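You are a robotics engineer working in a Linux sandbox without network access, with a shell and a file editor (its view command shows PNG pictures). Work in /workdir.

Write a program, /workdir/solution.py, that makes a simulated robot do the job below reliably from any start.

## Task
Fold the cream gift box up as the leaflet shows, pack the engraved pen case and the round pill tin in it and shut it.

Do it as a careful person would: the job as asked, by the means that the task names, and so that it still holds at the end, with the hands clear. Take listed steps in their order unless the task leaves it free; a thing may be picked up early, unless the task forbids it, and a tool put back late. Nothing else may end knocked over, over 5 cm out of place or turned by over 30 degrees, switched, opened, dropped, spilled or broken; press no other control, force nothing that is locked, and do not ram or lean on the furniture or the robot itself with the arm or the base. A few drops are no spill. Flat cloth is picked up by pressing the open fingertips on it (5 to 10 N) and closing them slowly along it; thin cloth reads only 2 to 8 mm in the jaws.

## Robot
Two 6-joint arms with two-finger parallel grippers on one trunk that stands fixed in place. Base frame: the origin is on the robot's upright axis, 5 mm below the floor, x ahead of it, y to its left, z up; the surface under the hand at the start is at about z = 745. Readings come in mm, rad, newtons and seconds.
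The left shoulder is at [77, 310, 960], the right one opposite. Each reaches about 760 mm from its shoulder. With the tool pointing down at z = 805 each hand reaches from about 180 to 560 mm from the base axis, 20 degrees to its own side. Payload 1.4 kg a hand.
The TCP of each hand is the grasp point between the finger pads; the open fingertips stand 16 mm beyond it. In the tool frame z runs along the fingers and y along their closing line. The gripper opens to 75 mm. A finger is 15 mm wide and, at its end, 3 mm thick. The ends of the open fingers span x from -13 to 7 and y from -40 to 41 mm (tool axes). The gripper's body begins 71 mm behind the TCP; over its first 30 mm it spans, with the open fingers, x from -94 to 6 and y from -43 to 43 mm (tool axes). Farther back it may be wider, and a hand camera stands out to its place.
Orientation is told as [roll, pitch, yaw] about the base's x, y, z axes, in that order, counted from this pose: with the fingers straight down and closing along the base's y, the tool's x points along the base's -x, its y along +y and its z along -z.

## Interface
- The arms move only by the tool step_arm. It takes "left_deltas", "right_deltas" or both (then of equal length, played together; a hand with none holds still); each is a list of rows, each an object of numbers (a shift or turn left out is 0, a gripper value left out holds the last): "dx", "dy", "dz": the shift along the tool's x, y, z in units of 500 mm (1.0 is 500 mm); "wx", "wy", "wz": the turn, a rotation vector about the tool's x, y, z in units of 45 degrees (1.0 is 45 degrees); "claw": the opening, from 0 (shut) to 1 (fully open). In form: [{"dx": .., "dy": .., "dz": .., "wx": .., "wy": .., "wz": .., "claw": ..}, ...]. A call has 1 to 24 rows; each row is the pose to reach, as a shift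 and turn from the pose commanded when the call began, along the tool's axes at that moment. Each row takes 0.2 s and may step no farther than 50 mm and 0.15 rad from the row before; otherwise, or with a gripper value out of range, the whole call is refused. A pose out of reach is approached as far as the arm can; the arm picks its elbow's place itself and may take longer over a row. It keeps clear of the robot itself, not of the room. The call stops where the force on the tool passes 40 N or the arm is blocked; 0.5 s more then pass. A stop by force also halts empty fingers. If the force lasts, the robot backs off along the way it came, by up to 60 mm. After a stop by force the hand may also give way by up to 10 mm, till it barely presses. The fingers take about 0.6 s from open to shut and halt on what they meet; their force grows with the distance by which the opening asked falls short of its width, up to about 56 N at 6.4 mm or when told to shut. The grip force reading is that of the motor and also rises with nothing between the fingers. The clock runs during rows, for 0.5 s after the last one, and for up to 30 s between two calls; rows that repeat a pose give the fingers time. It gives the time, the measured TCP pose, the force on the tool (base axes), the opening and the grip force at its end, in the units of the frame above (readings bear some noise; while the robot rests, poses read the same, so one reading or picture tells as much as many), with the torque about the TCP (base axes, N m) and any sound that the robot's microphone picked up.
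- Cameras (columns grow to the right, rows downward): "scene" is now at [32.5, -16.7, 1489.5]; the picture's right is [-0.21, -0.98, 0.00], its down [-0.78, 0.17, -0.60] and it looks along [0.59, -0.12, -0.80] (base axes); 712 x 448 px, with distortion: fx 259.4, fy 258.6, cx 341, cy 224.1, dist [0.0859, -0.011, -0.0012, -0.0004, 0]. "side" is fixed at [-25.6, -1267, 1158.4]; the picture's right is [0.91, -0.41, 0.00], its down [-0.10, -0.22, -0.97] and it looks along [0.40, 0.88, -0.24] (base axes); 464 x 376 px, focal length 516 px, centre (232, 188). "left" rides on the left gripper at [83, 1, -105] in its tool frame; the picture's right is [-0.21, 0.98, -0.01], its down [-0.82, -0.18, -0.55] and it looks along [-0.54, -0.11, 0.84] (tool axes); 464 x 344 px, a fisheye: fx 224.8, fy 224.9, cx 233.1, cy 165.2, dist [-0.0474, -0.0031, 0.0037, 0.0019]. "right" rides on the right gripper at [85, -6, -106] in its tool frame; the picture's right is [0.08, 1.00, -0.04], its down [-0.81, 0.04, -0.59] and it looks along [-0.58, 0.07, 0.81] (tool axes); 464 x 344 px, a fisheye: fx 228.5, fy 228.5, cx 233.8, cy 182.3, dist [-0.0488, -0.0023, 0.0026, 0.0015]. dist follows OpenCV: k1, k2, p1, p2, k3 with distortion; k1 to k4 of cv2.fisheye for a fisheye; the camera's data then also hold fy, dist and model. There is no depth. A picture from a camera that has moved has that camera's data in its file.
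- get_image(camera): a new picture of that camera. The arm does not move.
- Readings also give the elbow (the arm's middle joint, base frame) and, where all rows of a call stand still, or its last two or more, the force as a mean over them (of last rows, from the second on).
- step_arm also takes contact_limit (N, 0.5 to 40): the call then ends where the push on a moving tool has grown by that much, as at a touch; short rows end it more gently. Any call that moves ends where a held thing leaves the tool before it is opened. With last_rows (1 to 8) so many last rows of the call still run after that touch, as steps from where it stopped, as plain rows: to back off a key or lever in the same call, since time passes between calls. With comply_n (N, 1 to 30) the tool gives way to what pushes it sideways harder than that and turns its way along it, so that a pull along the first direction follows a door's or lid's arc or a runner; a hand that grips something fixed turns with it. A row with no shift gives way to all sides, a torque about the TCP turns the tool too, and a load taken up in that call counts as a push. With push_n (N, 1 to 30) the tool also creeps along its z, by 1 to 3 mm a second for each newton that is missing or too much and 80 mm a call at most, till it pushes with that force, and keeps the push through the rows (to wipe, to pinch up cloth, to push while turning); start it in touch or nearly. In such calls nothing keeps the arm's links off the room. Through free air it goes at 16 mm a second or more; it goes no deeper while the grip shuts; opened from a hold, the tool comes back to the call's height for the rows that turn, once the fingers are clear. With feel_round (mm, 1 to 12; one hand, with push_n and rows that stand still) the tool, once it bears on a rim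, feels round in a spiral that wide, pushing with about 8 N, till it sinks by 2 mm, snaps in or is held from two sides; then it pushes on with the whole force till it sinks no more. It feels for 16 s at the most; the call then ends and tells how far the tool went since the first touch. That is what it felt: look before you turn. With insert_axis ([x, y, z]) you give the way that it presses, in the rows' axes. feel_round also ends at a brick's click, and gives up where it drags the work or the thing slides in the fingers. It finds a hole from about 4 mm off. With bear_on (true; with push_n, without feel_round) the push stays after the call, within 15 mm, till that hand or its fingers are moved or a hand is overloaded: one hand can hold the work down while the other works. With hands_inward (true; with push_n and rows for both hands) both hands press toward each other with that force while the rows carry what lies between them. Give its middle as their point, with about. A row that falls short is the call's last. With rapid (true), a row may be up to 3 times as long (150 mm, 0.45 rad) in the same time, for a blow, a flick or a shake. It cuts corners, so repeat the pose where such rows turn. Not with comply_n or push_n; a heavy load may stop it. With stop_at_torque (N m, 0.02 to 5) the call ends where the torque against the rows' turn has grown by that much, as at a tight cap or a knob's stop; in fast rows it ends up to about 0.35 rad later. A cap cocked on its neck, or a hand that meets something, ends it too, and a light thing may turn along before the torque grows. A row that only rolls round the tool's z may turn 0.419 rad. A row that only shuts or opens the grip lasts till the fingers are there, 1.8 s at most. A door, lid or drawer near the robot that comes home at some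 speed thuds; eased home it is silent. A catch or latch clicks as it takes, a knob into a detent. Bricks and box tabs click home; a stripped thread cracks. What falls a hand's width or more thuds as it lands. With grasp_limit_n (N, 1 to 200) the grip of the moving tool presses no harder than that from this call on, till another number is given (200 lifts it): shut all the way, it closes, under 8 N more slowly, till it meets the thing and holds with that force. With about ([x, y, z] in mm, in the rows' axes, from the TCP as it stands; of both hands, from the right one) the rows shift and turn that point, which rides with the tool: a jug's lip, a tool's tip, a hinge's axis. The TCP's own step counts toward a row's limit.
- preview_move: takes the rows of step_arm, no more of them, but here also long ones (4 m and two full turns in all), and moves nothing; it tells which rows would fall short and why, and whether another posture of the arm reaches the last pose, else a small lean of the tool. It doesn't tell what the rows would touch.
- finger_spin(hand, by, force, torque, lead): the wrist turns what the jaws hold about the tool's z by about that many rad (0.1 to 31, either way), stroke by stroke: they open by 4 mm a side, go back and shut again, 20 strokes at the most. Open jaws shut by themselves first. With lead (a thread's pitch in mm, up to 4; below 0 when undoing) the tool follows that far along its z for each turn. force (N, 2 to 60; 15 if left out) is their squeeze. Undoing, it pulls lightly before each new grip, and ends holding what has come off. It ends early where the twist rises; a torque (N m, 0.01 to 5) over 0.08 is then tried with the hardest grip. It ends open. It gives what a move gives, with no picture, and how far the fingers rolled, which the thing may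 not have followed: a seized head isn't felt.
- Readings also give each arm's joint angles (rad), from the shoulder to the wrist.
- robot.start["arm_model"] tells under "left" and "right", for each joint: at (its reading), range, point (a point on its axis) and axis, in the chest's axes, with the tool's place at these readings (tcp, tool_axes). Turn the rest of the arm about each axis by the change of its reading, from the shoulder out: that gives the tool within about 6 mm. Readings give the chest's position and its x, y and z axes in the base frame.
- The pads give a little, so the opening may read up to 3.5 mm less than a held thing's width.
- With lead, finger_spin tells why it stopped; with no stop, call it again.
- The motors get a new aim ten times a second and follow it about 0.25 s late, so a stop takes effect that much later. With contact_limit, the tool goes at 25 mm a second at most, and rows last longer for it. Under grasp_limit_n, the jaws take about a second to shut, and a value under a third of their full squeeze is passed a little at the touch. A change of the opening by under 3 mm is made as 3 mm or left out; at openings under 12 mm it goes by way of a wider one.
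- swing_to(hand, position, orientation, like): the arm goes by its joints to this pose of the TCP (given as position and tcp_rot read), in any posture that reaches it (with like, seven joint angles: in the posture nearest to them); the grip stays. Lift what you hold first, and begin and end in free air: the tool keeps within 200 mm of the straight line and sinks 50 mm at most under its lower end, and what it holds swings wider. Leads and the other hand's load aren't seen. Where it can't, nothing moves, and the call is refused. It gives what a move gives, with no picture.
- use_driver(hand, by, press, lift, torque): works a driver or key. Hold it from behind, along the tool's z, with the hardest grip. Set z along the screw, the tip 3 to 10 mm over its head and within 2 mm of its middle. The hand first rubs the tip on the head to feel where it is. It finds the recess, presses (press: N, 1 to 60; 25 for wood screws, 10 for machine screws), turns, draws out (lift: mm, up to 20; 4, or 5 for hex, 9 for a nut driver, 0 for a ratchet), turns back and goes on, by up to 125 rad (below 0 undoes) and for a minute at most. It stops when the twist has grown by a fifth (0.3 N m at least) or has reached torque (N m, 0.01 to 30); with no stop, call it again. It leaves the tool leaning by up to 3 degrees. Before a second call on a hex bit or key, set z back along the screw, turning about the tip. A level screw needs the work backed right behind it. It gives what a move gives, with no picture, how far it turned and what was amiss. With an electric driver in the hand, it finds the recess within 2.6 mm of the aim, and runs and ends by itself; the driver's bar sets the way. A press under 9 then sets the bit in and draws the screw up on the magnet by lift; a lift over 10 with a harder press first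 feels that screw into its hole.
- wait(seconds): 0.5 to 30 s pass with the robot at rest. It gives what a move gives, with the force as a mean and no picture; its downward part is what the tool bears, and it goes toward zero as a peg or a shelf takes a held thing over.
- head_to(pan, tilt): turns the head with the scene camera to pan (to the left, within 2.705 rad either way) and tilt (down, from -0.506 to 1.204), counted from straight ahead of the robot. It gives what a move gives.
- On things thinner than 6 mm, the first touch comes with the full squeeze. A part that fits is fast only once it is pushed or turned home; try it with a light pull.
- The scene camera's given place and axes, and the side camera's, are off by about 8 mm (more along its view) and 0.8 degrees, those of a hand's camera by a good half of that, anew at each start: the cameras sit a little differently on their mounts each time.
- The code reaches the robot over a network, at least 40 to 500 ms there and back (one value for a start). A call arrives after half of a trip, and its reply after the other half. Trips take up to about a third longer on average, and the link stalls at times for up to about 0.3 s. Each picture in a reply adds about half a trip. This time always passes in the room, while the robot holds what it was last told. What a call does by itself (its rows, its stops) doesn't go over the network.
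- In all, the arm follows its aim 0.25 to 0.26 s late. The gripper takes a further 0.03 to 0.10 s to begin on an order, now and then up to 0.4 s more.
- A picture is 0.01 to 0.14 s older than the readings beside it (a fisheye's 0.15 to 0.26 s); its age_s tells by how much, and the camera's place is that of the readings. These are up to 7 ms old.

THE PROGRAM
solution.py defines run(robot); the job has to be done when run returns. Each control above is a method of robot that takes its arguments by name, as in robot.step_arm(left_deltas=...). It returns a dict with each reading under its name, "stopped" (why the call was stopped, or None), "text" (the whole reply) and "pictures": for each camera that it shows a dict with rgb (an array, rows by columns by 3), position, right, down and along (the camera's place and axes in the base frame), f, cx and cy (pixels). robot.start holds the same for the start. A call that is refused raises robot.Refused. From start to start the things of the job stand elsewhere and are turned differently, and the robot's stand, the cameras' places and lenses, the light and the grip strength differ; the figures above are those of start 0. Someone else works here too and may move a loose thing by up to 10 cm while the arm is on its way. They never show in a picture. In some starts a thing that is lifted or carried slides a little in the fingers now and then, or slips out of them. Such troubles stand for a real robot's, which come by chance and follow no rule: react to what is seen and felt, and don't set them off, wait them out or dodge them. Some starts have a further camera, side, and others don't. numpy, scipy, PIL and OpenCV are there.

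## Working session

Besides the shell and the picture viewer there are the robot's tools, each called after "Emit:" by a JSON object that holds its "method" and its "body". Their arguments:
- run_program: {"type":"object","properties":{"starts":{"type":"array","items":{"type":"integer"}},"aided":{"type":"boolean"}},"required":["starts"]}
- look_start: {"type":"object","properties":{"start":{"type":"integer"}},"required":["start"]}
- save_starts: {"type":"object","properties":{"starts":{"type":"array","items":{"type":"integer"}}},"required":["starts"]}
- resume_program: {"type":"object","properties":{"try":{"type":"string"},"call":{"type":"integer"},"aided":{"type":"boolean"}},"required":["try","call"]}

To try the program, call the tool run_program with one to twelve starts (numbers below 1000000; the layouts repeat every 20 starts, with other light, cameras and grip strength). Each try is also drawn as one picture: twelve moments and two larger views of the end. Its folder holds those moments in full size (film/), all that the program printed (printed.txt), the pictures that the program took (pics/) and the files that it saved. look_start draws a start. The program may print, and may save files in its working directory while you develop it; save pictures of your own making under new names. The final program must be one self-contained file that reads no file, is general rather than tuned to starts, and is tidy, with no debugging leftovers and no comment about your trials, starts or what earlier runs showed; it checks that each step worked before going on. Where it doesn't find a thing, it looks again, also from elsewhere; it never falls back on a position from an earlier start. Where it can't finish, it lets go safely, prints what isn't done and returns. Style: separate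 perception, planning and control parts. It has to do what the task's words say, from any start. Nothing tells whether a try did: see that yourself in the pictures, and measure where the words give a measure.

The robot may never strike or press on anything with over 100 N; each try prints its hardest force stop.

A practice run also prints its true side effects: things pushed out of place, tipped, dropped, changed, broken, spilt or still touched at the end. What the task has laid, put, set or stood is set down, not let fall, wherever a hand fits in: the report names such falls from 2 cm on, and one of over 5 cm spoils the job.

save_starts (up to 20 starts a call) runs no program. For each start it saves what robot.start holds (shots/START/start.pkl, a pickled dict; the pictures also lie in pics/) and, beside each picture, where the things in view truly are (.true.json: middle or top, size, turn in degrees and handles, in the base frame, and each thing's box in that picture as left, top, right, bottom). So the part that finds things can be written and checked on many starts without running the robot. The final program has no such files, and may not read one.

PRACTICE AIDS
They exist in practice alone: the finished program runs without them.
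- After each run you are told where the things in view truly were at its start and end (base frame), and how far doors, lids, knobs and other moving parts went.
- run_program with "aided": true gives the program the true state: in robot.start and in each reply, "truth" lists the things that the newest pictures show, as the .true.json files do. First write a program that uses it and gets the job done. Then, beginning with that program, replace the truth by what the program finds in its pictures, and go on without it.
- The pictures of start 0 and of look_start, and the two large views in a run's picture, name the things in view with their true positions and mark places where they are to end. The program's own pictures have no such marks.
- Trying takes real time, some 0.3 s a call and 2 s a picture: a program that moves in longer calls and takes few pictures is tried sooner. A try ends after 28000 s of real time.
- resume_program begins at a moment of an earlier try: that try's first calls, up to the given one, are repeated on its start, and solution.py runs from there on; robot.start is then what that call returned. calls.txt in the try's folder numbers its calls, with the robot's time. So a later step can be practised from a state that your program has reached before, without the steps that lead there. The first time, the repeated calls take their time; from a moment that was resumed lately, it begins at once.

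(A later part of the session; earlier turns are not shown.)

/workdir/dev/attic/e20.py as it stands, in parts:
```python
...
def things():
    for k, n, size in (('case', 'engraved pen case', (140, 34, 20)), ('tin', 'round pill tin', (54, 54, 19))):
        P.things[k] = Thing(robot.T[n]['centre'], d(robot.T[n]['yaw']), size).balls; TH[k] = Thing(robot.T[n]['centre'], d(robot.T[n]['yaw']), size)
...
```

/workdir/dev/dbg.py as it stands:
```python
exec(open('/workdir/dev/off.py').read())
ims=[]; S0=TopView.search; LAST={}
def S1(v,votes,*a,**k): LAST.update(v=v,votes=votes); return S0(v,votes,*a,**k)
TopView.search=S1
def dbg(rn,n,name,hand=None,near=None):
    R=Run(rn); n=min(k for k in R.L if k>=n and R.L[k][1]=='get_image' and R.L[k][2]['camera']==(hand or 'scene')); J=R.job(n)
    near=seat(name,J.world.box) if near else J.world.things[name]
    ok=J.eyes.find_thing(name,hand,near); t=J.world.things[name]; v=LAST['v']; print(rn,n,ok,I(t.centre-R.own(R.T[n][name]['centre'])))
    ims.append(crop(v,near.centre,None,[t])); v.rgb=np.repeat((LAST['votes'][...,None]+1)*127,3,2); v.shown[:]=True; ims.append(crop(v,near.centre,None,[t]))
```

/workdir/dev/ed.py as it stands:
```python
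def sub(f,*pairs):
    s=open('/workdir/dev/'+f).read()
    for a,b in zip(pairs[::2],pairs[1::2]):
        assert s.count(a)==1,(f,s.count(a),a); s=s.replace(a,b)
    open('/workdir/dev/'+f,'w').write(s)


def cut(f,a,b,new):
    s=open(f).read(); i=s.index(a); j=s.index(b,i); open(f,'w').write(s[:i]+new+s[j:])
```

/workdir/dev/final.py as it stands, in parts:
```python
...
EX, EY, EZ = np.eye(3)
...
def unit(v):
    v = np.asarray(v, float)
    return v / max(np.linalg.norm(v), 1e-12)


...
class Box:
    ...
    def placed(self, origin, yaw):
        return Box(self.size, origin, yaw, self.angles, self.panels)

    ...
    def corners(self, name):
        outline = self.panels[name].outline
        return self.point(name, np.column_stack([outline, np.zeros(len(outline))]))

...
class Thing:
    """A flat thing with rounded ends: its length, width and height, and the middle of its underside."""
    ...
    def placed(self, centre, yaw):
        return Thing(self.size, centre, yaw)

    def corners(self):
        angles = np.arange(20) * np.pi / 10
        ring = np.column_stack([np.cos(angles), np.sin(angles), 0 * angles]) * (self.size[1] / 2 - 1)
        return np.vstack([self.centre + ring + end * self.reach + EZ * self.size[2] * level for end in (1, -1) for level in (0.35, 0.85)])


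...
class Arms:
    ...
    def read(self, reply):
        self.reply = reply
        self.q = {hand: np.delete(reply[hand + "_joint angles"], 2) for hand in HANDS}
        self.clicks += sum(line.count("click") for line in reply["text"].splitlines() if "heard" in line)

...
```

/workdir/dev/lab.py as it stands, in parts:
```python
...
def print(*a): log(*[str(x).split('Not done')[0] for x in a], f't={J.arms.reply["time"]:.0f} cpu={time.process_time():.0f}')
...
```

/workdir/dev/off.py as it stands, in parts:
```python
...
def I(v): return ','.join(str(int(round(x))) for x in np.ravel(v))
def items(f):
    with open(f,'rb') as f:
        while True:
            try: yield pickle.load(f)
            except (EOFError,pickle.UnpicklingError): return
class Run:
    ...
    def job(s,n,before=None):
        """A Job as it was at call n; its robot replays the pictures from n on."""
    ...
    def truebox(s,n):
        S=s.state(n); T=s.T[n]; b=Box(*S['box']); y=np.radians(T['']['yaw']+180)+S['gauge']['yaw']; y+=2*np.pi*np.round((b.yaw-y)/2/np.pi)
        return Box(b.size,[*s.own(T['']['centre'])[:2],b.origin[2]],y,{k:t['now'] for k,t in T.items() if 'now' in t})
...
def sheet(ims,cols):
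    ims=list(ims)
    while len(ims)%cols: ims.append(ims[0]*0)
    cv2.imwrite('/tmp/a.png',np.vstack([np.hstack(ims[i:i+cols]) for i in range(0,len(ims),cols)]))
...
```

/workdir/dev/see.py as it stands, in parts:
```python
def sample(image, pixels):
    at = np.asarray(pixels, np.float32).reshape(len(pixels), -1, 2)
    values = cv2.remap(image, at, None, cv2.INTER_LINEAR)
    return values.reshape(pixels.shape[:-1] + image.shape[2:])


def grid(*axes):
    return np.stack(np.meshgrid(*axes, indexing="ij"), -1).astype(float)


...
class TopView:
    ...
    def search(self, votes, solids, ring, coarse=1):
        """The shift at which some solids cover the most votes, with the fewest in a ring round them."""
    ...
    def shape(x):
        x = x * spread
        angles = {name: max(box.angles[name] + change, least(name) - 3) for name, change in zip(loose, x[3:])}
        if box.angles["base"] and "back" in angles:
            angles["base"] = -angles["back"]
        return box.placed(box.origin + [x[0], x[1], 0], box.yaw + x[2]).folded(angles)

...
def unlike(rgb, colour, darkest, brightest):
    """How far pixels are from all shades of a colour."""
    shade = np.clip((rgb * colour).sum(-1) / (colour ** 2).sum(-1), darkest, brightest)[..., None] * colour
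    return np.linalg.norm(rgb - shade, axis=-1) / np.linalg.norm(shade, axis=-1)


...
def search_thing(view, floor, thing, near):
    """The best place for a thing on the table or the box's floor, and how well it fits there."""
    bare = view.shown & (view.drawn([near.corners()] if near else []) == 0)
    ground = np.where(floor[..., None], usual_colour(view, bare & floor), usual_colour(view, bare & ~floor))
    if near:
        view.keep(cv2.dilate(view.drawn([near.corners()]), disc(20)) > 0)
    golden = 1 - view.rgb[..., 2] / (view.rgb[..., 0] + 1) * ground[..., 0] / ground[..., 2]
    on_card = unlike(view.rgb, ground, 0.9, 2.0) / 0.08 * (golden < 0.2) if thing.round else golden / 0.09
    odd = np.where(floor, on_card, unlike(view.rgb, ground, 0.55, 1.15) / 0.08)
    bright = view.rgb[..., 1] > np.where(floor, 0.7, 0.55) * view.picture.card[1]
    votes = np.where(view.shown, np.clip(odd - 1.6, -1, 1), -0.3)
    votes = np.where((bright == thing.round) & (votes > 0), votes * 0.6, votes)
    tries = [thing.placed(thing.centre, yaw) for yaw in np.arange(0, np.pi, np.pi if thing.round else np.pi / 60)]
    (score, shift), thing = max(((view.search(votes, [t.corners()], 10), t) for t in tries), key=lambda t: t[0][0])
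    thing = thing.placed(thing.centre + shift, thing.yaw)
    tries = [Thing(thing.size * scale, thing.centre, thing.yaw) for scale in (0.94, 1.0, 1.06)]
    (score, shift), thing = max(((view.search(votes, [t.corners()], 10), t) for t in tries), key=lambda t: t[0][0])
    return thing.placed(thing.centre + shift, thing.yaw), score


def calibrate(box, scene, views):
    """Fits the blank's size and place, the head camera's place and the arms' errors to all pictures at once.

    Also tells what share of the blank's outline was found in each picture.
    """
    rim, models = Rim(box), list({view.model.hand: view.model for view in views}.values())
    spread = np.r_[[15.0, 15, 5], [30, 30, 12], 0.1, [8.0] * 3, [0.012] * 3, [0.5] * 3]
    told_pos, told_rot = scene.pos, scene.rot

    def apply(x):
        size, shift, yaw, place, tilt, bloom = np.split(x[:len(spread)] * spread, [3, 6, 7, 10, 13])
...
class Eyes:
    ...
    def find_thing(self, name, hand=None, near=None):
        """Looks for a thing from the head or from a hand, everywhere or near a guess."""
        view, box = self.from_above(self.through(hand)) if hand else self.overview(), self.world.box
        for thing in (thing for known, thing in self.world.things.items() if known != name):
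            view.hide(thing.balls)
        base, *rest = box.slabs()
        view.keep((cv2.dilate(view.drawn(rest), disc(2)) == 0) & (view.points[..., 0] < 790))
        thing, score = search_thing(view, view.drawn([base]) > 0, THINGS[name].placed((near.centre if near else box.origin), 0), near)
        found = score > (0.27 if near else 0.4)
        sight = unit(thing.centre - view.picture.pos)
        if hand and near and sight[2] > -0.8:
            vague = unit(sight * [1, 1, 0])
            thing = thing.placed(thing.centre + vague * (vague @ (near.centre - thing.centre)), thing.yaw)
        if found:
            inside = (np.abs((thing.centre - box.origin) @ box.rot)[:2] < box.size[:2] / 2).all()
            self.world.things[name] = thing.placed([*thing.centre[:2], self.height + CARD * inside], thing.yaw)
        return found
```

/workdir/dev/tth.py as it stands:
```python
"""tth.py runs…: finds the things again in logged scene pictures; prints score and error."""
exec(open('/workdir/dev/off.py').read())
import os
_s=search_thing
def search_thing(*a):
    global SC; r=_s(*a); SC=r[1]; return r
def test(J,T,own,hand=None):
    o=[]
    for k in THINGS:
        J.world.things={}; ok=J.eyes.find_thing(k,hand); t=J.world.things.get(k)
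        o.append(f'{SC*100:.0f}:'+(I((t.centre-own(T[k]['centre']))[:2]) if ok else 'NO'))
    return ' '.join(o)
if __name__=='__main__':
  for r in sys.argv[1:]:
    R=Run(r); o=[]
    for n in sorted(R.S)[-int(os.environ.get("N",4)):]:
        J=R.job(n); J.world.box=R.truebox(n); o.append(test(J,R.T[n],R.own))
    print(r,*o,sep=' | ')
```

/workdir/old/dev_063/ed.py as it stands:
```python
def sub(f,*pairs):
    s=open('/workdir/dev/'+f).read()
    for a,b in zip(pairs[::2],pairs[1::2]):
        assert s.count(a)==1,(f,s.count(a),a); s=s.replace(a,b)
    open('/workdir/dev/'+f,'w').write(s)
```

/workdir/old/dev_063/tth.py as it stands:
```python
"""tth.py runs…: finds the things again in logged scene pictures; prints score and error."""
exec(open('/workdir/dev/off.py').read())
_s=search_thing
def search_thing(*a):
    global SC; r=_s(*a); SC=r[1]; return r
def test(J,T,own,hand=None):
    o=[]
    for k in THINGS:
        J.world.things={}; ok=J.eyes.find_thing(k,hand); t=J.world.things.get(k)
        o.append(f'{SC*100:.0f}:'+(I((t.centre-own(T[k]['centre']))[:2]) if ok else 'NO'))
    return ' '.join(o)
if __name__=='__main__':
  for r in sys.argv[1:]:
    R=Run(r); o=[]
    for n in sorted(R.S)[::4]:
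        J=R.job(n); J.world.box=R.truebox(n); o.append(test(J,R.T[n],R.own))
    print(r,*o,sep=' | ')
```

```bash
cd /workdir/dev && cat act.py ctl.py
```

```text
class Hands:
    """Carries out the planned strokes."""

    FULL_GRIP = 200

    def __init__(self, arms, planner, world):
        self.arms, self.planner, self.world = arms, planner, world
        self.hold = None

    def go(self, hand, aim, box=None):
        arms = self.arms
        start, goal = arms.joints(hand, arms.aim[hand]), arms.joints(hand, aim)
        if np.abs(goal - start).max() > 0.01:
            route = self.planner.route(hand, start, goal, aim.gap, box or self.world.box, arms.balls(other(hand)))
            if route is None:
                raise Stopped("no free way for the " + hand + " hand")
            arms.travel(hand, route, aim.gap)

    def hover(self, stroke):
        self.go(stroke.hand, *stroke.keys[0])

    def park(self, hand, box=None):
        self.go(hand, self.arms.models[hand].aim(READY, self.arms.aim[hand].gap), box)
        self.arms.settle(hand)

    def leave(self, *strokes):
        for stroke in strokes:
            self.park(stroke.hand, stroke.keys[-1][1])

    def let_go(self):
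        """Opens both hands, draws them out of whatever they touch and takes them away."""
        arms = self.arms
        hands = sorted(HANDS, key=lambda hand: self.hold is not None and self.hold.hand == hand)
        self.hold = None
        for hand in hands:
            here = arms.at(hand)
            if self.world.box and here.tip[2] < self.world.box.origin[2] + 260:
                loose = here.but(gap=min(here.gap + 16, OPENING) if here.gap > 1 else 0)
                ways = [[loose.moved(-out * here.rot[:, 2]), loose.moved(up * EZ - out * here.rot[:, 2])]
                        for out, up in ((35, 55), (15, 60), (35, 20), (0, 50), (0, 20))]
                way = next((way for way in ways if all(leeway(*arms.models[hand].joints(aim)) > 0 for aim in way)), ways[-1])
                with suppress(Stopped):
                    arms.move({hand: [here, loose, loose]}, grasp_limit_n=self.FULL_GRIP)
                with suppress(Stopped):
                    arms.move({hand: way}, step=10)
        for hand in hands * 2:
            with suppress(Stopped):
                self.park(hand)

    @contextmanager
    def holding(self, work, hold):
        """Brings the working hand to its start and away again, while the other one holds the blank down."""
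        if hold:
            way = [hold.key(hold.first.toward(hold.shapes[0], share)) for share in np.linspace(0, 1, 4)]
            self.hold = hold
            self.arms.move({hold.hand: way + [hold.aims[1]]}, step=10)
        self.hover(work)
        yield
        self.leave(work)
        if self.hold:
            self.arms.move({hold.hand: way[::-1] + [hold.aims[0]]}, step=15)
            self.hold = None
            self.park(hold.hand, work.keys[-1][1].folded({"base": 0}))

    def braced(self, hand, aims, **options):
        """Moves the working hand while the holding hand takes up a share of its sideways push."""
        ways = {hand: aims}
        if self.hold:
            held = self.hold.aims[1]
            ways[other(hand)] = [held.but(push=held.push - aim.push * [0.55, 0.55, 0]) for aim in aims]
        self.arms.move(ways, **options)

    def roll(self, stroke):
        arms, hand, pose = self.arms, stroke.hand, stroke.pose
        axis = unit(rotvec(pose(10, 0, 0, 0).rot @ pose(0, 0, 0, 0).rot.T))
        wide, span = stroke.length + 8, stroke.length - 1.5

        def rock(level, width, force, step):
            """Tips the hand until the finger on the card just bears most of the push, or just doesn't."""
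            for _ in range(6):
                share = 0.5 - 1000 * (axis @ arms.reply[hand + "_torque"]) / width / max(arms.reply[hand + "_ft_force"][2], 5)
                if (share > 0.7) == (step > 0):
                    break
                level += step
                arms.move({hand: pose(level, 0, width, width, force)})
            return level

        level = -np.degrees(3.0 / wide)
        arms.move({hand: [pose(level, 0, wide, wide), pose(level, 0, wide, wide, 10)]}, step=5)
        level = rock(level, wide, 10, 0.9)
        arms.play({hand: [pose(level, 0, width, width, 10) for width in (wide - 3.2, wide - 6.4, span, span)]})
        arms.move({hand: pose(level - 0.8, 0, span, span, 27)})
        level = rock(rock(level - 0.8, span, 27, -0.8), span, 27, 0.45)
        arms.play({hand: [pose(level, 0, span, span - 8, 27)]}, grasp_limit_n=17)
        for k, angle in enumerate((8, 20, stroke.top)):
            arms.move({hand: pose(angle, 0, span, span - 11.5 - 3.2 * k, 27 - k)}, step=4, rest=8 * (k == 2), grasp_limit_n=18 + k / 2)
        arms.move({hand: pose(stroke.top * 0.6, 0, span, arms.aim[hand].gap, 16)}, step=6)
        arms.play({hand: [pose(stroke.top * 0.6, 0, span + 8, span + 8, force) for force in (12, 8, 4, 0)]}, grasp_limit_n=self.FULL_GRIP)
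        arms.move({hand: stroke.aims[-1]}, step=12)
        self.leave(stroke)

    def follow(self, work, limit):
        """Pushes a panel through its course, with as much force as the card needs, and tells that force."""
        arms, hand, shapes = self.arms, work.hand, work.shapes
        tips = np.array([work.key(shape, 0).tip for shape in shapes])
        run = np.r_[0, np.cumsum(np.linalg.norm(np.diff(tips, axis=0), axis=1))]
        self.braced(hand, [work.aims[1], work.key(shapes[0], 0), work.key(shapes[0], 1)], step=6)
        at, force, stalls = 0, 2.5, 0
        for _ in range(50):
            ahead = min(np.searchsorted(run, run[at] + 10), len(run) - 1)
            self.braced(hand, [work.key(shapes[i], force) for i in ((at + ahead + 1) // 2, ahead)], step=8)
            passed = ((arms.at(hand).tip - tips) * np.gradient(tips, axis=0)).sum(1) > 0
            reached = next((i for i in range(max(at - 4, 0), len(run)) if not passed[i]), len(run) - 1)
            stalls += run[reached] - run[at] < 2 and force >= limit
            force = float(np.clip(force + np.clip((run[ahead] - run[reached]) * 0.17, -2.5, 2), 1, limit))
            at = reached
            if run[-1] - run[at] < 12:
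                limit = min(limit, force + 2)
            if stalls == 2 or run[-1] - run[at] <= 2:
                break
        return force

    def hook(self, work, hold):
        with self.holding(work, hold):
            force, shapes = self.follow(work, 14), work.shapes
            self.braced(work.hand, [work.key(shapes[-1], force)], rest=12)
            self.braced(work.hand, [work.key(shapes[len(shapes) * 7 // 8], force / 2), work.key(shapes[len(shapes) * 3 // 4], 0),
                                    *work.aims[-2:]], step=8)

    def curl(self, work, hold):
        """Rolls the inner wall over and pinches it to the front wall; held by one finger only, its tabs then drop home."""
        arms, hand, home = self.arms, work.hand, work.home
        shut, out = work.key(home, 0), home.flat_axes("front")[:, 0]
        pinching = [shut.moved(-out * max(gap - 10, 0) / 2).but(gap=gap) for gap in (20, 12, 0, 0)]
        easing = [work.key(home, 0, max(gap, 10)).but(gap=gap, push=outward * out - down * EZ)
                  for gap, outward, down in ((0, 7, 3), (18, 7, 7), (18, 3, 7))]
        with self.holding(work, hold):
            arms.clicks = 0
            self.follow(work, 20)
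            for aim in (pinching + easing) * 2:
                if not arms.clicks:
                    with suppress(Stopped):
                        self.braced(hand, [aim], rest=2)
            self.braced(hand, [shut.but(gap=30)] * 2 + [work.aims[-1]], step=12)
            if not arms.clicks:
                self.press_tabs(hand, shut.but(tip=home.point("top", [STRIP / 2, 0, -CARD]), gap=0))

    def press_tabs(self, hand, top):
        """Presses on the front wall's top until its tabs click, unless the wall gives way."""
        self.arms.move({hand: [top.moved(20 * EZ), top]}, step=8)
        for force in (7, 14, 20, 25):
            self.arms.move({hand: top.but(push=-force * EZ)}, rest=3)
            if self.arms.clicks or self.arms.at(hand).tip[2] < top.tip[2] - 9:
                break
        self.arms.move({hand: [top, top.moved(30 * EZ)]}, step=10)

    def level(self, stroke):
        """Tips the box's body back onto the table."""
        way = [stroke.key(stroke.first.toward(stroke.shapes[0], share), 2 * share) for share in np.linspace(0, 1, 4)]
        self.arms.move({stroke.hand: way + stroke.aims[:1]}, step=6)
        self.leave(stroke)

    def pinch(self, work, hold=None):
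        """Takes a panel between the fingers and leads it on; a fold is kept at its farthest for a while."""
        arms, hand, shapes, pushes = self.arms, work.hand, work.shapes, work.pushes
        with self.holding(work, hold):
            for aim in work.entry:
                arms.move({hand: aim}, step=7)
            arms.move({hand: work.entry[-1].but(gap=0)}, rest=1)
            if not 0.5 < arms.gap(hand) < 8:
                raise Stopped("the card is not between the fingers")
            farthest = np.argmax([sum(shape.angles.values()) for shape in shapes])
            for i in range(1, len(shapes)):
                way = [work.key(shapes[i - 1].toward(shapes[i], share), 0, 0, pushes[i - 1] * (1 - share) + pushes[i] * share)
                       for share in np.linspace(0, 1, 9)[1:]]
                self.braced(hand, way, step=10, rest=14 * (i == farthest))
            arms.move({hand: [work.key(shapes[-1], 24)] * 3 + work.aims[-1:]}, step=10)

    def drag(self, *strokes):
        """Slides the flat blank along the table under the fingertips of both hands."""
        self.hover(strokes[0])
        start, goal, ways = strokes[0].shapes[0], strokes[0].shapes[-1], {}
        for stroke in strokes:
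            way = [stroke.key(start.toward(goal, share), 10) for share in np.linspace(0, 1, 8)]
            pulled = [aim.but(push=aim.push + 3.5 * unit(aim.tip - before.tip)) for before, aim in zip(way, way[1:])]
            ways[stroke.hand] = [way[0].relaxed(), way[0], *pulled, way[-1], way[-1].relaxed(), stroke.aims[-1]]
        self.arms.move(ways, step=6)
        self.leave(*strokes)

    def shut(self, closer, tucker):
        arms, box = self.arms, self.world.box
        radius, high, low = tucking(box)
        extra = {hand: np.zeros(3) for hand in HANDS}

        def both(closing, bending):
            arms.move({closer.hand: closing, tucker.hand: bending}, step=8)

        def backing(force, off=0.0):
            return tucker.key(box, "front", 30, force, off)

        def bend(lid, flap, force, press, off):
            """Brings lid and flap to their angles, adding the push that the hands have so far lacked."""
            shape = closed(box, lid, flap, max(90 - 1.2 * force, 86.5))
            aims = {closer.hand: closer.key(shape, press, force), tucker.hand: tucker.key(shape, "flap", radius, force, off)}
            arms.move({hand: aim.but(push=aim.push + box.rot @ extra[hand]) for hand, aim in aims.items()}, step=8)
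            for hand, most in ((closer.hand, np.array([0, 5, 0])), (tucker.hand, np.array([0, 5, 2]))):
                extra[hand] = np.clip(extra[hand] + 0.7 * arms.shortfall(hand) @ box.rot, -most, most)
            return np.linalg.norm(((arms.at(tucker.hand).tip - aims[tucker.hand].tip) @ box.rot)[1:])

        def tuck(depth):
            """Bends the flap in and lowers the lid; tells whether the flap has got behind the front wall."""
            for flap, force, press, off in ((None, 0, 2, 14), (None, 0, 2, 2), (76, 2, 0.5, -depth / 2), (92, 3.5, 0, -depth),
                                            (104, 4.5, 1, -depth), (104, 4.5, 1, -depth)):
                bend(high, flap, force, press, off)
            return all(bend(lid, 106, 4.5, 2, -depth) < 8 for lid in np.linspace(high, low, 6)[1:])

        self.hover(closer)
        both(closer.aims[1], backing(0, 3))
        both(closer.lifting + [closer.key(closer.upright, 2)], backing(0.5, 3))
        both([closer.key(closed(box, max(lid, min(box.angles["lid"], high))), 3, 0.5) for lid in (10, 25, 40, 55, high)],
             [backing(force) for force in (3, 3, 2.5, 2, 1)])
        if arms.at(closer.hand).tip[2] > arms.aim[closer.hand].tip[2] + 9:
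            raise Stopped("the lid's wings don't go in")
        clear = tucker.key(closed(box, high), "flap", radius, 0, 35)
        both(closer.key(closed(box, high), 2.5, -1), [backing(0, 35), clear])
        for depth in (4, 9, 13):
            if tuck(depth):
                break
            extra.update({hand: np.zeros(3) for hand in HANDS})
            bend(high, 92, 3.5, 0, -depth)
            both(closer.key(closed(box, high), 2.5, -1), clear)
        else:
            raise Stopped("the flap doesn't go in")
        both(closer.key(closed(box, low + 3, None, 87), 5, 2), arms.aim[tucker.hand].relaxed())
        both(closer.key(closed(box, low + 6, None, 87), 6), tucker.key(closed(box, low, 100), "flap", radius - 6, 0, 25))
        both(closer.key(closed(box, 90), 6), arms.aim[tucker.hand].moved(40 * EZ))
        top = tucker.aims[-1].moved(-45 * EZ)
        both(arms.aim[closer.hand], [tucker.aims[-1], top, top.but(push=-5 * EZ)])
        both([closer.key(closed(box, 90)), closer.aims[-1]], [top, tucker.aims[-1]])
        self.leave(closer, tucker)

    def move_thing(self, stroke):
        arms, hand = self.arms, stroke.hand
        take, *carried, put, away = stroke.aims[1:]
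        arms.move({hand: take}, step=10)
        arms.move({hand: take.but(gap=0)}, rest=4, grasp_limit_n=30)
        for way, step in ((carried, 15), ([put], 8)):
            if abs(arms.gap(hand) - carried[0].gap) > 11:
                raise Stopped("the thing is not between the fingers")
            arms.move({hand: [aim.but(gap=0) for aim in way]}, step=step, rest=1)
        wide = arms.gap(hand) + 13
        arms.move({hand: [aim.but(gap=wide) for aim in (put, put, put, away)]}, step=12, grasp_limit_n=self.FULL_GRIP)
        self.leave(stroke)


# ======================================================================================
# Control
# ======================================================================================

class Stopped(Exception):
    """A move was cut short."""


class Failed(Exception):
    """A step can't be done or didn't work."""


def subdivided(ways, parts):
    """Cuts the legs of the hands' ways alike, each into as many parts as any hand needs."""
    rows = {hand: [] for hand in ways}
    for legs in zip(*(zip(way, way[1:]) for way in ways.values())):
        count = int(np.ceil(max(1, *(parts(*leg) for leg in legs))))
        for hand, (start, end) in zip(ways, legs):
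            rows[hand] += [start.toward(end, k / count) for k in range(1, count)] + [end]
    return rows


class Arms:
    """Moves the fingertips along true paths, allowing for the joints' errors, friction and give."""

    FRICTION = np.array([0.0045, 0.014, 0.009, 0.007, 0.009, 0.008])
    DROOP = np.array([0.0, 0.0, 0.002, 0.0, 0.0, 0.0])

    def __init__(self, robot):
        self.robot, self.clicks = robot, 0
        self.models = {hand: ArmModel(hand) for hand in HANDS}
        self.drive = {hand: np.zeros(6) for hand in HANDS}
        self.read(robot.start)
        self.sent = {hand: self.command(hand, self.q[hand], OPENING) for hand in HANDS}
        self.aim = {hand: self.at(hand) for hand in HANDS}

    def read(self, reply):
        self.reply = reply
        self.q = {hand: np.delete(reply[hand + "_joint angles"], 2) for hand in HANDS}
        self.clicks += sum(line.count("click") for line in reply["text"].splitlines() if "heard" in line)

    @staticmethod
    def command(hand, q, gap):
        pos, rot = forward(hand, q)
        return Aim(pos + rot @ TIP, rot, gap)

    def gap(self, hand):
        return float(np.clip(self.reply[hand + "_finger_gap"], 0, OPENING))

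    def pull(self, hand):
        """Which way each motor pulls, from -1 to 1."""
        return np.tanh((inverse(hand, self.sent[hand].pos, self.sent[hand].rot)[0] - self.q[hand]) / 0.004)

    def at(self, hand):
        return self.models[hand].aim(self.q[hand], self.gap(hand), self.pull(hand))

    def joints(self, hand, aim):
        return self.models[hand].joints(aim)[0]

    def balls(self, hand):
        return arm_balls(hand, self.q[hand], self.at(hand))

    def shortfall(self, hand):
        """The push that would bring the fingertips to where they are aimed."""
        arms = levers(hand, self.q[hand], TIP)
        return np.linalg.solve(arms.T @ (arms / JOINT_STIFFNESS[:, None]), self.aim[hand].tip - self.at(hand).tip)

    def move(self, ways, step=30.0, rest=0, **options):
        """Leads the hands through their aims together; step is the longest row in mm."""
        def parts(start, end):
            return max(np.linalg.norm(end.tip - start.tip) / step, start.angle_to(end) / min(0.1, step / 100),
                       abs(end.gap - start.gap) / 25, np.linalg.norm(end.push - start.push) / 2.5)

        ways = {hand: way if isinstance(way, list) else [way] for hand, way in ways.items()}
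        legs = max(map(len, ways.values()))
        rows = subdivided({hand: [self.aim[hand]] + way + way[-1:] * (legs - len(way)) for hand, way in ways.items()}, parts)
        self.play({hand: aims + aims[-1:] * rest for hand, aims in rows.items()}, **options)

    def travel(self, hand, route, gap):
        """Moves a hand through free air along a list of joint angles."""
        aims = []
        for start, end in zip(route, route[1:]):
            count = int(max(np.abs(end - start)[:3].sum() / 0.085, np.abs(end - start).sum() / 0.14)) + 1
            aims += [self.models[hand].aim(q, gap) for q in np.linspace(start, end, count + 1)[1:]]
        self.play({hand: aims})

    def play(self, aims, **options):
        """Sends one row for each aim, or more where the robot's limits ask for it."""
        rows = subdivided({hand: [self.sent[hand]] + [self.advance(hand, aim) for aim in way] for hand, way in aims.items()},
                          lambda start, end: max(np.linalg.norm(end.pos - start.pos) / 48, start.angle_to(end) / 0.145))
        for first in range(0, max(map(len, rows.values())), 24):
            deltas = {hand + "_deltas": self.deltas(hand, way[first:first + 24]) for hand, way in rows.items()}
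            self.read(self.robot.step_arm(**deltas, **options))
            short = [hand for hand in HANDS if self.reply["stopped"] or hand + " hand out of reach" in self.reply["text"]]
            for hand in short:
                self.sent[hand] = self.command(hand, self.q[hand], self.gap(hand))
            if short:
                self.aim.update({hand: self.at(hand) for hand in {*short, *rows}})
                raise Stopped(self.reply["stopped"] or "out of reach")

    def advance(self, hand, aim):
        """Takes on the next aim and gives the pose that has to be asked for."""
        q = self.joints(hand, aim)
        self.drive[hand] = np.clip(self.drive[hand] + (q - self.joints(hand, self.aim[hand])) / 0.002, -1, 1)
        self.aim[hand] = aim
        q = q + self.drive[hand] * (self.FRICTION + self.models[hand].play) - self.DROOP
        q = q + levers(hand, q, TIP) @ aim.push / JOINT_STIFFNESS
        return self.command(hand, np.clip(q, JOINT_RANGE[:, 0] + 0.02, JOINT_RANGE[:, 1] - 0.02), np.clip(aim.gap, 0, OPENING))

    def deltas(self, hand, commands):
        start, self.sent[hand] = self.sent[hand], commands[-1]
        rows = [[*(c.pos - start.pos) @ start.rot / 500, *rotvec(start.rot.T @ c.rot) / (np.pi / 4), np.clip(c.gap / OPENING, 0, 1)]
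                for c in commands]
        return [dict(zip(("dx", "dy", "dz", "wx", "wy", "wz", "claw"), map(float, row))) for row in rows]

    def pause(self):
        self.read(self.robot.wait(seconds=0.5))

    def settle(self, hand):
        """Makes the robot's commanded pose agree with the one kept here, which a stop upsets."""
        with suppress(self.robot.Refused):
            sent = self.sent[hand]
            self.read(self.robot.swing_to(hand=hand, position=sent.pos.tolist(), orientation=to_rpy(sent.rot).tolist()))
```

```bash
cd /workdir/dev && grep -n "^def \|^class \|    def " plan.py && sed -n '/^def seat/,/^class Planner/p' plan.py
```

```text
13:class Stroke:
16:    def __init__(self, hand, keys, touch=(), cost=0.0, **details):
23:def drags(shapes, spots):
26:        def key(shape, push=0.0, name=name, spot=(x, y, CARD / 2), rot=tilt(EZ, spin) @ tilt(EY, lean) @ TOOL_DOWN):
34:def holds(shapes, spots, force, first=None):
42:        def key(shape, push=0.0, name=name, spot=(x, y, 0), rot=rot):
50:def rolls(box, name):
59:        def pose(angle, lift, span, gap, force=0.0, place=place, grip=pointing(-EZ, sign * EX)):
70:def bearing(box, name, along, face, depth):
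77:def course(box, name, stations):
87:def hooks(shapes, name, offsets):
95:        def key(shape, force, along=along, sign=sign, lean=lean, rot=rot):
106:def curls(shapes):
112:        def key(shape, force, gap=None, sign=sign, cant=cant, steepest=steepest):
131:def pinches(name, grips, shapes, depth, pushes=None, touch=()):
135:        def key(shape, gap, back=0.0, push=(0, 0, 0), point=point, local=pointing([*way, 0], sign * EZ)):
146:def edge_grips(box, name, depth, offsets=(0,), slants=(0, 0.3, -0.3, 0.6, -0.6)):
151:def scoops(box, name, shapes, pushes):
165:def closed(box, lid, flap=None, back=90):
170:def tucking(box):
176:def closers(box):
181:        def key(shape, press=0.0, shove=0.0, radius=55.0, lean=None, off=0.0, sign=sign, cant=cant):
200:def tuckers(box):
204:        def key(shape, name, radius, force=0.0, off=0.0, rot=axes @ tilt(EY, lean) @ tilt(EX, cant) @ tilt(EZ, spin) @ pointing(-EZ, EX)):
217:def front_shapes(*rows):
221:def base_spots(*places):
225:def to_lift_edge(name, box):
229:def to_raise_side(name, box):
235:def to_turn_ear(name, most, box):
245:def to_raise_front(box):
251:def to_crease_top(box):
259:def to_curl_inner(box):
265:def to_raise_back(box):
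271:def to_fold_on_lid(name, most, box):
278:def to_level(box):
282:def to_shut(box):
286:def to_carry(goal, box):
292:def to_drag(goal, box):
298:def to_move_thing(name, thing, goal, box):
305:        def stroke(seen, hand=hand, first=first, last=last, lean=lean):
318:def seat(name, box):
324:def in_the_way(thing, box, taken):
328:def packed(thing, box):
341:class Places:
344:    def __init__(self, box, places):
349:    def moved(self, balls, which=slice(None)):
353:    def box_at(self, index):
357:def leeway(q, spare):
362:class Planner:
367:    def __init__(self, models, world):
371:    def balls(self, hand, q, gap):
374:    def off_furniture(self, balls):
383:    def off_things(self, balls, touch=()):
386:    def on_table(self, balls):
391:    def off_edge(self, balls):
396:    def off_box(balls, box, touch=()):
403:    def rate(self, stroke, floor=0.0):
424:    def ranked(self, strokes, count):
434:    def choose(self, choices, vary=0.0):
452:    def screen(self, strokes, places):
473:    def stands(self, places):
479:    def better_places(self, step):
498:    def sweep(self, goal):
505:    def rearrangement(self, step, wanted):
522:    def thing_move(self, name, goals, vary):
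524:        def way(start, goal):
527:        def targets():
537:    def lookouts(self):
544:    def spare_spots(self, name, taken):
555:    def viewpoints(self, hand, count):
573:    def route(self, hand, start, goal, gap, box, blocker):
575:        def clear(q):
580:        def free(q0, q1):
def seat(name, box):
    """Where a thing is to lie in the box."""
    along = box.size[1] * (0.16 if THINGS[name].round else -0.22)
    return THINGS[name].placed(box.point("base", [0, along, CARD / 2]), box.yaw)


def in_the_way(thing, box, taken):
    return apart(thing.balls, taken) < np.clip(apart(thing.balls, box.balls), 8, 18) and not packed(thing, box)


def packed(thing, box):
    reach = np.abs((thing.corners() - box.point("base", [0, -3, 0])) @ box.rot).max(0)
    return (reach[:2] < box.size[:2] / 2 - [11, 16]).all()


# ======================================================================================
# Planning: choosing strokes, places for the box and ways through the air
# ======================================================================================

ENOUGH = 25.0
READY = np.array([-0.3, 0.05, 1.25, 1.25, 1.57, 0.0])


class Places:
    """Many places (x, y, yaw) for the box, to which whatever goes with it can be moved at once."""

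    def __init__(self, box, places):
        self.box, self.places = box, places
        self.rots = Rot.from_rotvec(np.outer(places[:, 2] - box.yaw, EZ)).as_matrix()
        self.shifts = np.column_stack([places[:, :2], np.full(len(places), box.origin[2])]) - self.rots @ box.origin

    def moved(self, balls, which=slice(None)):
        points = balls[:, :3] @ self.rots[which].transpose(0, 2, 1) + self.shifts[which, None]
        return np.concatenate([points, np.broadcast_to(balls[:, 3:], (*points.shape[:2], 1))], -1)

    def box_at(self, index):
        return self.box.placed([*self.places[index, :2], self.box.origin[2]], self.places[index, 2])


def leeway(q, spare):
    """How far joint angles are from the ends of the arm's reach, roughly in mm."""
    return np.minimum((np.minimum(q - JOINT_RANGE[:, 0], JOINT_RANGE[:, 1] - q).min(-1) - 0.03) * 200, (spare - 3) * 1.5)


class Planner:
```

```bash
cd /workdir/dev && cat sim.py dry.py | head -100
```

```text
"""The job with ideal eyes on a kinematic stand-in: tests the planning chain."""
import sys,os,pickle,time
os.environ['OMP_NUM_THREADS']=os.environ['OPENBLAS_NUM_THREADS']='1'
exec(open('/workdir/dev/final.py').read())
np.set_printoptions(precision=1,suppress=True,linewidth=200)
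LAY=pickle.load(open('/workdir/dev/layouts2.pkl','rb'))
class Dry:
    class Refused(Exception): pass
    def __init__(s,n):
        s.start=pickle.load(open(f'/workdir/shots/{n}/start.pkl','rb'))
        s.cmd={h:(np.array(s.start[h+'_position']),from_rpy(s.start[h+'_tcp_rot'])) for h in HANDS}; s.gap={h:75 for h in HANDS}; s.n=0; s.t=0; s.least=3
    def reply(s):
        r=dict(s.start,pictures={},time=s.t); s.n+=1
        for h in HANDS: r[h+'_joint angles']=list(np.insert(inverse(h,*s.cmd[h])[0],2,0)); r[h+'_finger_gap']=max(s.gap[h],s.least)
        return r
    def step_arm(s,**kw):
        if 'grasp_limit_n' in kw: s.least=44 if kw['grasp_limit_n']==30 else 3
        for h in HANDS:
            rows=kw.get(h+'_deltas')
            if not rows: continue
            assert 1<=len(rows)<=24; p0,R0=s.cmd[h]; n=len(rows)
            for w in rows:
                p=p0+R0@[w.get(k,0)*500 for k in('dx','dy','dz')]; R=R0@from_rotvec(np.array([w.get(k,0) for k in('wx','wy','wz')])*np.pi/4)
                assert np.linalg.norm(p-s.cmd[h][0])<=50 and np.trace(R.T@s.cmd[h][1])>=1+2*np.cos(.15)
                assert 0<=w['claw']<=1; s.gap[h]=75*w['claw']; s.cmd[h]=(p,R)
        s.t+=n*.2+.7
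        return s.reply()
    def swing_to(s,hand,position,orientation): s.cmd[hand]=(np.array(position),from_rpy(orientation)); return s.reply()
def world_of(w,n):
    l=LAY[n]; w.box=Box(l['size'],l['origin'],l['yaw']); w.table=Table.__new__(Table); w.table.outline,w.table.leaflet=l['table'],l['leaflet']
    w.things={k:THINGS[k].placed([*c[:2],l['origin'][2]],np.radians(y)) for k,(c,y) in l['things'].items()}
class Eyes:
    def __init__(s,robot,arms,world): s.world=world
    def find_blank(s): world_of(s.world,N); return True
    def through(s,h): return h
    def box_moved(s): return False
    def learn(s,v): s.world.doubt=0; print(f'views{len(v)}' if len(v)<28 else '',end='')
    def track(s,e): s.world.box=e
    def find_thing(s,name,hand=None,near=None):
        if near: s.world.things[name]=near
        return True
Arms.at=lambda s,h: s.aim[h].relaxed().moved(getattr(s,'lead',0)) if hasattr(s,'aim') else s.models[h].aim(s.q[h],75)
Hands.follow=lambda s,w,l:(s.braced(w.hand,[w.aims[1]]+[w.key(x,4) for x in w.shapes[::8]]),4)[1]
def label(step): return (step.func.__name__[3:7]+':'+step.args[0].replace('ront ear','e').replace('ack ear','e').replace('ide','').replace('ing','')) if hasattr(step,'func') else step.__name__[3:]
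def wrap(cls,name,after):
    f=getattr(cls,name)
    def g(*a,**k): r=f(*a,**k); after(r,*a); return r
    setattr(cls,name,g)
_arr=Job.arrange
def arr(s,step,vary=0):
    global STEP; STEP=step; r=_arr(s,step,vary); m=min(x.margin for x in r)
    if m<5: print(f'{label(step)}={m:.0f}',end=' ',flush=True)
    return r
Job.arrange=arr
wrap(Planner,'rearrangement',lambda r,s,step,w: print(f"[{label(step)}>{'none' if r is None else ('drag' if r[1] is to_drag else '')+'%.0f,%.0f,%.0f'%(*r[0].origin[:2],np.degrees(r[0].yaw))}]",end=' ',flush=True))
wrap(Planner,'thing_move',lambda r,s,name,goals,v: len(goals)>1 and print(f'<{name}>%.0f,%.0f>'%tuple(r.goal.centre[:2]),end=' '))
_init=Job.__init__
def init(s,r): global J; _init(s,r); J=s
Job.__init__=init
if __name__=='__main__':
  for N in map(int,sys.argv[1:]):
    t=time.time(); print(f'{N}:',end=' '); r=Dry(N); run(r); print(f'   {label(STEP)} {r.n} calls {r.t:.0f} s, cpu {time.time()-t:.0f}',flush=True)
"""Kinematic stand-in for the robot: catches crashes and unreachable rows."""
import sys,os,runpy
exec(open('/workdir/dev/off.py').read())
class Dry:
    class Refused(Exception): pass
    def __init__(s,n):
        s.start=pickle.load(open(f'/workdir/shots/{n}/start.pkl','rb')); s.start['truth']=list(truth0(n).values())
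        s.cmd={h:(np.array(s.start[h+'_position']),from_rpy(s.start[h+'_tcp_rot'])) for h in HANDS}; s.gap={h:75 for h in HANDS}; s.n=0; s.t=0
    def reply(s):
        r=dict(s.start,pictures={},time=s.t); s.n+=1
        for h in HANDS:
            r[h+'_position']=list(s.cmd[h][0]); r[h+'_tcp_rot']=list(to_rpy(s.cmd[h][1])); r[h+'_joint angles']=list(np.insert(inverse(h,*s.cmd[h])[0],2,0)); r[h+'_finger_gap']=s.gap[h]
        return r
    def step_arm(s,**kw):
        for h in HANDS:
            rows=kw.get(h+'_deltas')
            if not rows: continue
            assert 1<=len(rows)<=24; p0,R0=s.cmd[h]; bad=None; n=len(rows)
            for w in rows:
                p=p0+R0@[w.get(k,0)*500 for k in('dx','dy','dz')]; R=R0@from_rotvec(np.array([w.get(k,0) for k in('wx','wy','wz')])*np.pi/4)
                assert np.linalg.norm(p-s.cmd[h][0])<=50 and np.linalg.norm(rotvec(R.T@s.cmd[h][1]))<=.15
                if 'claw' in w: assert 0<=w['claw']<=1; s.gap[h]=75*w['claw']
                s.cmd[h]=(p,R); q,m=inverse(h,p,R)
                if m<3 or (q<JOINT_RANGE[:,0]).any() or (q>JOINT_RANGE[:,1]).any(): bad=(np.round(q,2).tolist(),round(m))
            if bad: print('UNREACHABLE call',s.n+1,h,bad)
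        s.t+=n*.2+.7
        return s.reply()
    def swing_to(s,hand,position,orientation): s.cmd[hand]=(np.array(position),from_rpy(orientation)); return s.reply()
    def get_image(s,camera): s.n+=1; return dict(stopped=None,truth=s.start['truth'],pictures={camera:s.start['pictures'][camera]})
    def wait(s,seconds): return s.reply()
    def head_to(s,pan,tilt): return s.reply()
os.makedirs('/tmp/dry',exist_ok=True); os.chdir('/tmp/dry')
if os.path.exists('out.txt'): os.remove('out.txt')
r=Dry(int(sys.argv[1])); G=runpy.run_path(sys.argv[2] if len(sys.argv)>2 else '/workdir/solution.py')
if 'RESUME' in G: r.cmd=pickle.loads(G['RESUME'])[0]; r.start['truth']=G['RESUME_T']; r.start=r.reply()|{'pictures':r.start['pictures']}
G['run'](r); print('dry ok',r.n,'calls',round(r.t),'s')
```

```bash
cd /workdir/dev && cat > /tmp/t.py <<'E'
exec(open('/workdir/dev/dbg.py').read())
out=[]
for rn,n in (('065:2',652),('065:17',728),('065:5',690),('064:2',9999)):
    R=Run(rn); ks=[k for k in R.L if R.L[k][1]=='get_image' and R.L[k][2]['camera']=='scene']
    if n==9999:
        n=[k for k in ks if np.hypot(*(np.array(R.T[k]['pill tin']['centre'])-R.T[k]['']['centre'])[:2])<60][0]
    dbg(rn,n,'pill tin',None,1)
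    a,b=ims[-2:]; out.append(cv2.resize(np.vstack([a[100:200,140:260],b[100:200,140:260]]),None,fx=2,fy=2,interpolation=cv2.INTER_CUBIC))
sheet(out,4)
E
python3 /tmp/t.py
```

```text
065:2 655 True -2,15,-8
065:17 731 True -4,13,-9
065:5 697 True -4,4,-9
064:2 681 True 0,16,-8
```

View /tmp/a.png

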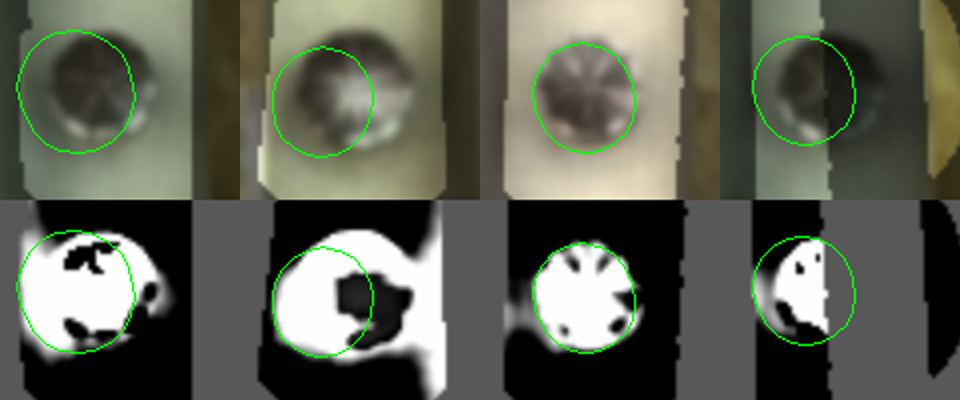

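```bash
cd /workdir/dev && python3 - <<'E'
from ed import sub
sub('see.py','''    on_card = unlike(view.rgb, ground, 0.9, 2.0) / 0.08 * (golden < 0.2) if thing.round else golden / 0.09
''','''    light = np.log(view.rgb.sum(-1) + 10)
    glinting = cv2.GaussianBlur(np.abs(light - cv2.medianBlur(light, 5)), (0, 0), 1.5)
    metallic = np.maximum(unlike(view.rgb, ground, 0.78, 2.0) / 0.08, glinting / 0.003) * (golden < 0.2)
    on_card = metallic if thing.round else golden / 0.09
''')
E
bash mk; python3 /tmp/t.py;  N=7 python tth.py 064:2 063:5 065:2 065:5 065:17
```

```text
065:2 655 True -22,13,-8
065:17 731 True 0,7,-9
065:5 697 True -2,0,-9
064:2 681 True 2,22,-8
064:2 | 70:4,2 80:-3,1 | 69:4,2 81:-3,1 | 69:4,2 80:-3,1 | 69:4,2 41:6,15 | 67:3,1 51:-1,5 | 68:0,3 48:4,5 | 64:-4,3 48:-2,8
063:5 | 86:4,0 80:-2,1 | 81:1,2 80:-2,1 | 81:1,2 46:-2,1 | 12:NO 12:NO | 11:NO 12:NO | 12:NO 19:NO | 12:NO 12:NO
065:2 | 83:6,0 81:-2,2 | 83:6,0 80:-2,2 | 84:6,0 80:-4,2 | 71:4,1 80:-2,2 | 71:2,1 40:NO | 70:2,1 43:3,-15 | 11:NO 13:NO
065:5 | 87:7,-2 81:-3,-1 | 87:7,-2 80:-3,-1 | 77:0,1 80:-3,-1 | 77:2,1 46:0,0 | 74:1,0 42:2,0 | 68:1,0 46:2,5 | 62:0,1 50:4,4
065:17 | 78:-3,-2 59:1,-3 | 58:11,2 57:1,-3 | 58:11,2 61:105,799 | 57:-35,68 60:105,798 | 25:NO 59:100,873 | 59:229,7 61:100,919 | 27:NO 60:93,993
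```

View /tmp/a.png

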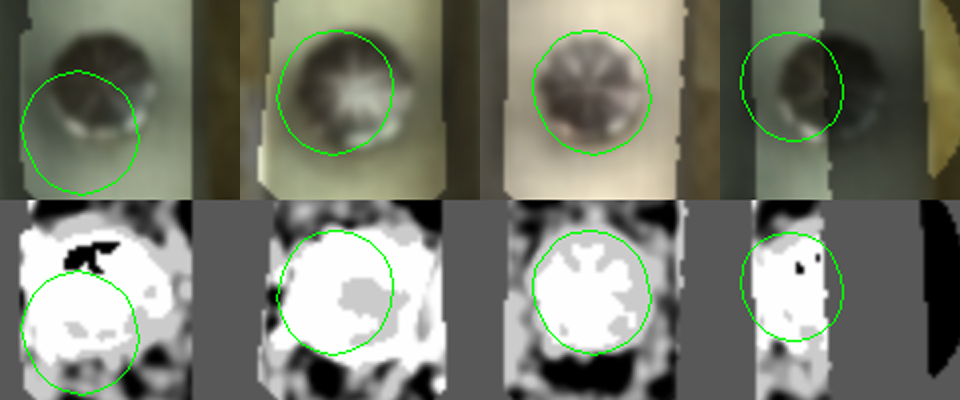

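```bash
cd /workdir/dev && python3 - <<'E'
from ed import sub
sub('see.py','''    light = np.log(view.rgb.sum(-1) + 10)
    glinting = cv2.GaussianBlur(np.abs(light - cv2.medianBlur(light, 5)), (0, 0), 1.5)
    metallic = np.maximum(unlike(view.rgb, ground, 0.78, 2.0) / 0.08, glinting / 0.003) * (golden < 0.2)
    on_card = metallic if thing.round else golden / 0.09
''','''    on_card = unlike(view.rgb, ground, 0.8, 2.0) / 0.08 * (golden < 0.2) if thing.round else golden / 0.09
''',
'''    tries = [Thing(thing.size * scale, thing.centre, thing.yaw) for scale in (0.94, 1.0, 1.06)]
    (score, shift), thing = max(((view.search(votes, [t.corners()], 10), t) for t in tries), key=lambda t: t[0][0])
    return thing.placed(thing.centre + shift, thing.yaw), score
''','''    tries = [Thing(thing.size * scale, thing.centre, thing.yaw) for scale in (0.94, 1.0, 1.06)]
    (score, shift), thing = max(((view.search(votes, [t.corners()], 10), t) for t in tries), key=lambda t: t[0][0])
    return thing.placed(thing.centre + shift, thing.yaw), score


def centre_on_rim(view, tin):
    """Moves a round thing to where the picture changes most sharply across its rim; its shadow is softer."""
    rays = np.array([[np.cos(angle), np.sin(angle), 0] for angle in np.radians(range(0, 360, 10))])
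    shifts = grid(np.arange(-20, 21), np.arange(-20, 21), [0]).reshape(-1, 3)
    points = tin.centre + EZ * tin.size[2] + shifts[:, None, None] + np.arange(20, 34, 1.5)[:, None, None] * rays
    cells = view.cells(points.reshape(-1, 3)).reshape(*points.shape[:3], 2)
    light, shown = np.log(sample(view.rgb, cells).sum(-1) + 10), sample(view.shown.astype(np.float32), cells)
    steps = np.minimum(np.abs(light[:, 3:] - light[:, :-3]), 0.25) - 0.08
    return tin.placed(tin.centre + shifts[(steps * shown[:, 3:] * shown[:, :-3]).sum(2).max(1).argmax()], tin.yaw)
''',
'''        sight = unit(thing.centre - view.picture.pos)
        if hand and near''','''        inside = (np.abs((thing.centre - box.origin) @ box.rot)[:2] < box.size[:2] / 2).all()
        if inside and thing.round:
            thing = centre_on_rim(view, thing)
        sight = unit(thing.centre - view.picture.pos)
        if hand and near''',
'''            inside = (np.abs((thing.centre - box.origin) @ box.rot)[:2] < box.size[:2] / 2).all()
            self.world''','''            self.world''')
E
bash mk; cat > /tmp/t.py <<'E'
exec(open('/workdir/dev/dbg.py').read())
out=[]
for rn,n in (('065:2',652),('065:2',669),('065:17',728),('065:5',690),('064:2',681)):
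    dbg(rn,n,'pill tin',None,1)
R=Run('065:17'); n=sorted(R.S)[-4]; J=R.job(n); J.world.box=R.truebox(n); J.world.things={}; J.eyes.find_thing('pill tin'); t=J.world.things['pill tin']; print(t.centre, {k:I(v['centre']) for k,v in R.T[n].items() if 'now' not in v and 'centre' in v})
v=LAST['v']; im=v.rgb.copy(); im[~v.shown]*=.5; im=np.clip(im,0,255).astype(np.uint8); cv2.polylines(im,[cv2.convexHull(np.round(v.cells(t.corners())).astype(np.int32))],True,(0,255,0),1); cv2.imwrite('/tmp/a.png',im[::-1,::-1,::-1])
E
python3 /tmp/t.py
```

```text
065:2 655 True 1,2,-8
065:2 669 True 2,3,-8
065:17 731 True -1,-2,-9
065:5 697 True -1,2,-9
064:2 681 True 1,5,-8
[498.9 714.1 737. ] {'': '394,-60,737', 'pen case': '391,-22,749', 'pill tin': '391,-84,749', 'leaflet': '776,22,868'}
```

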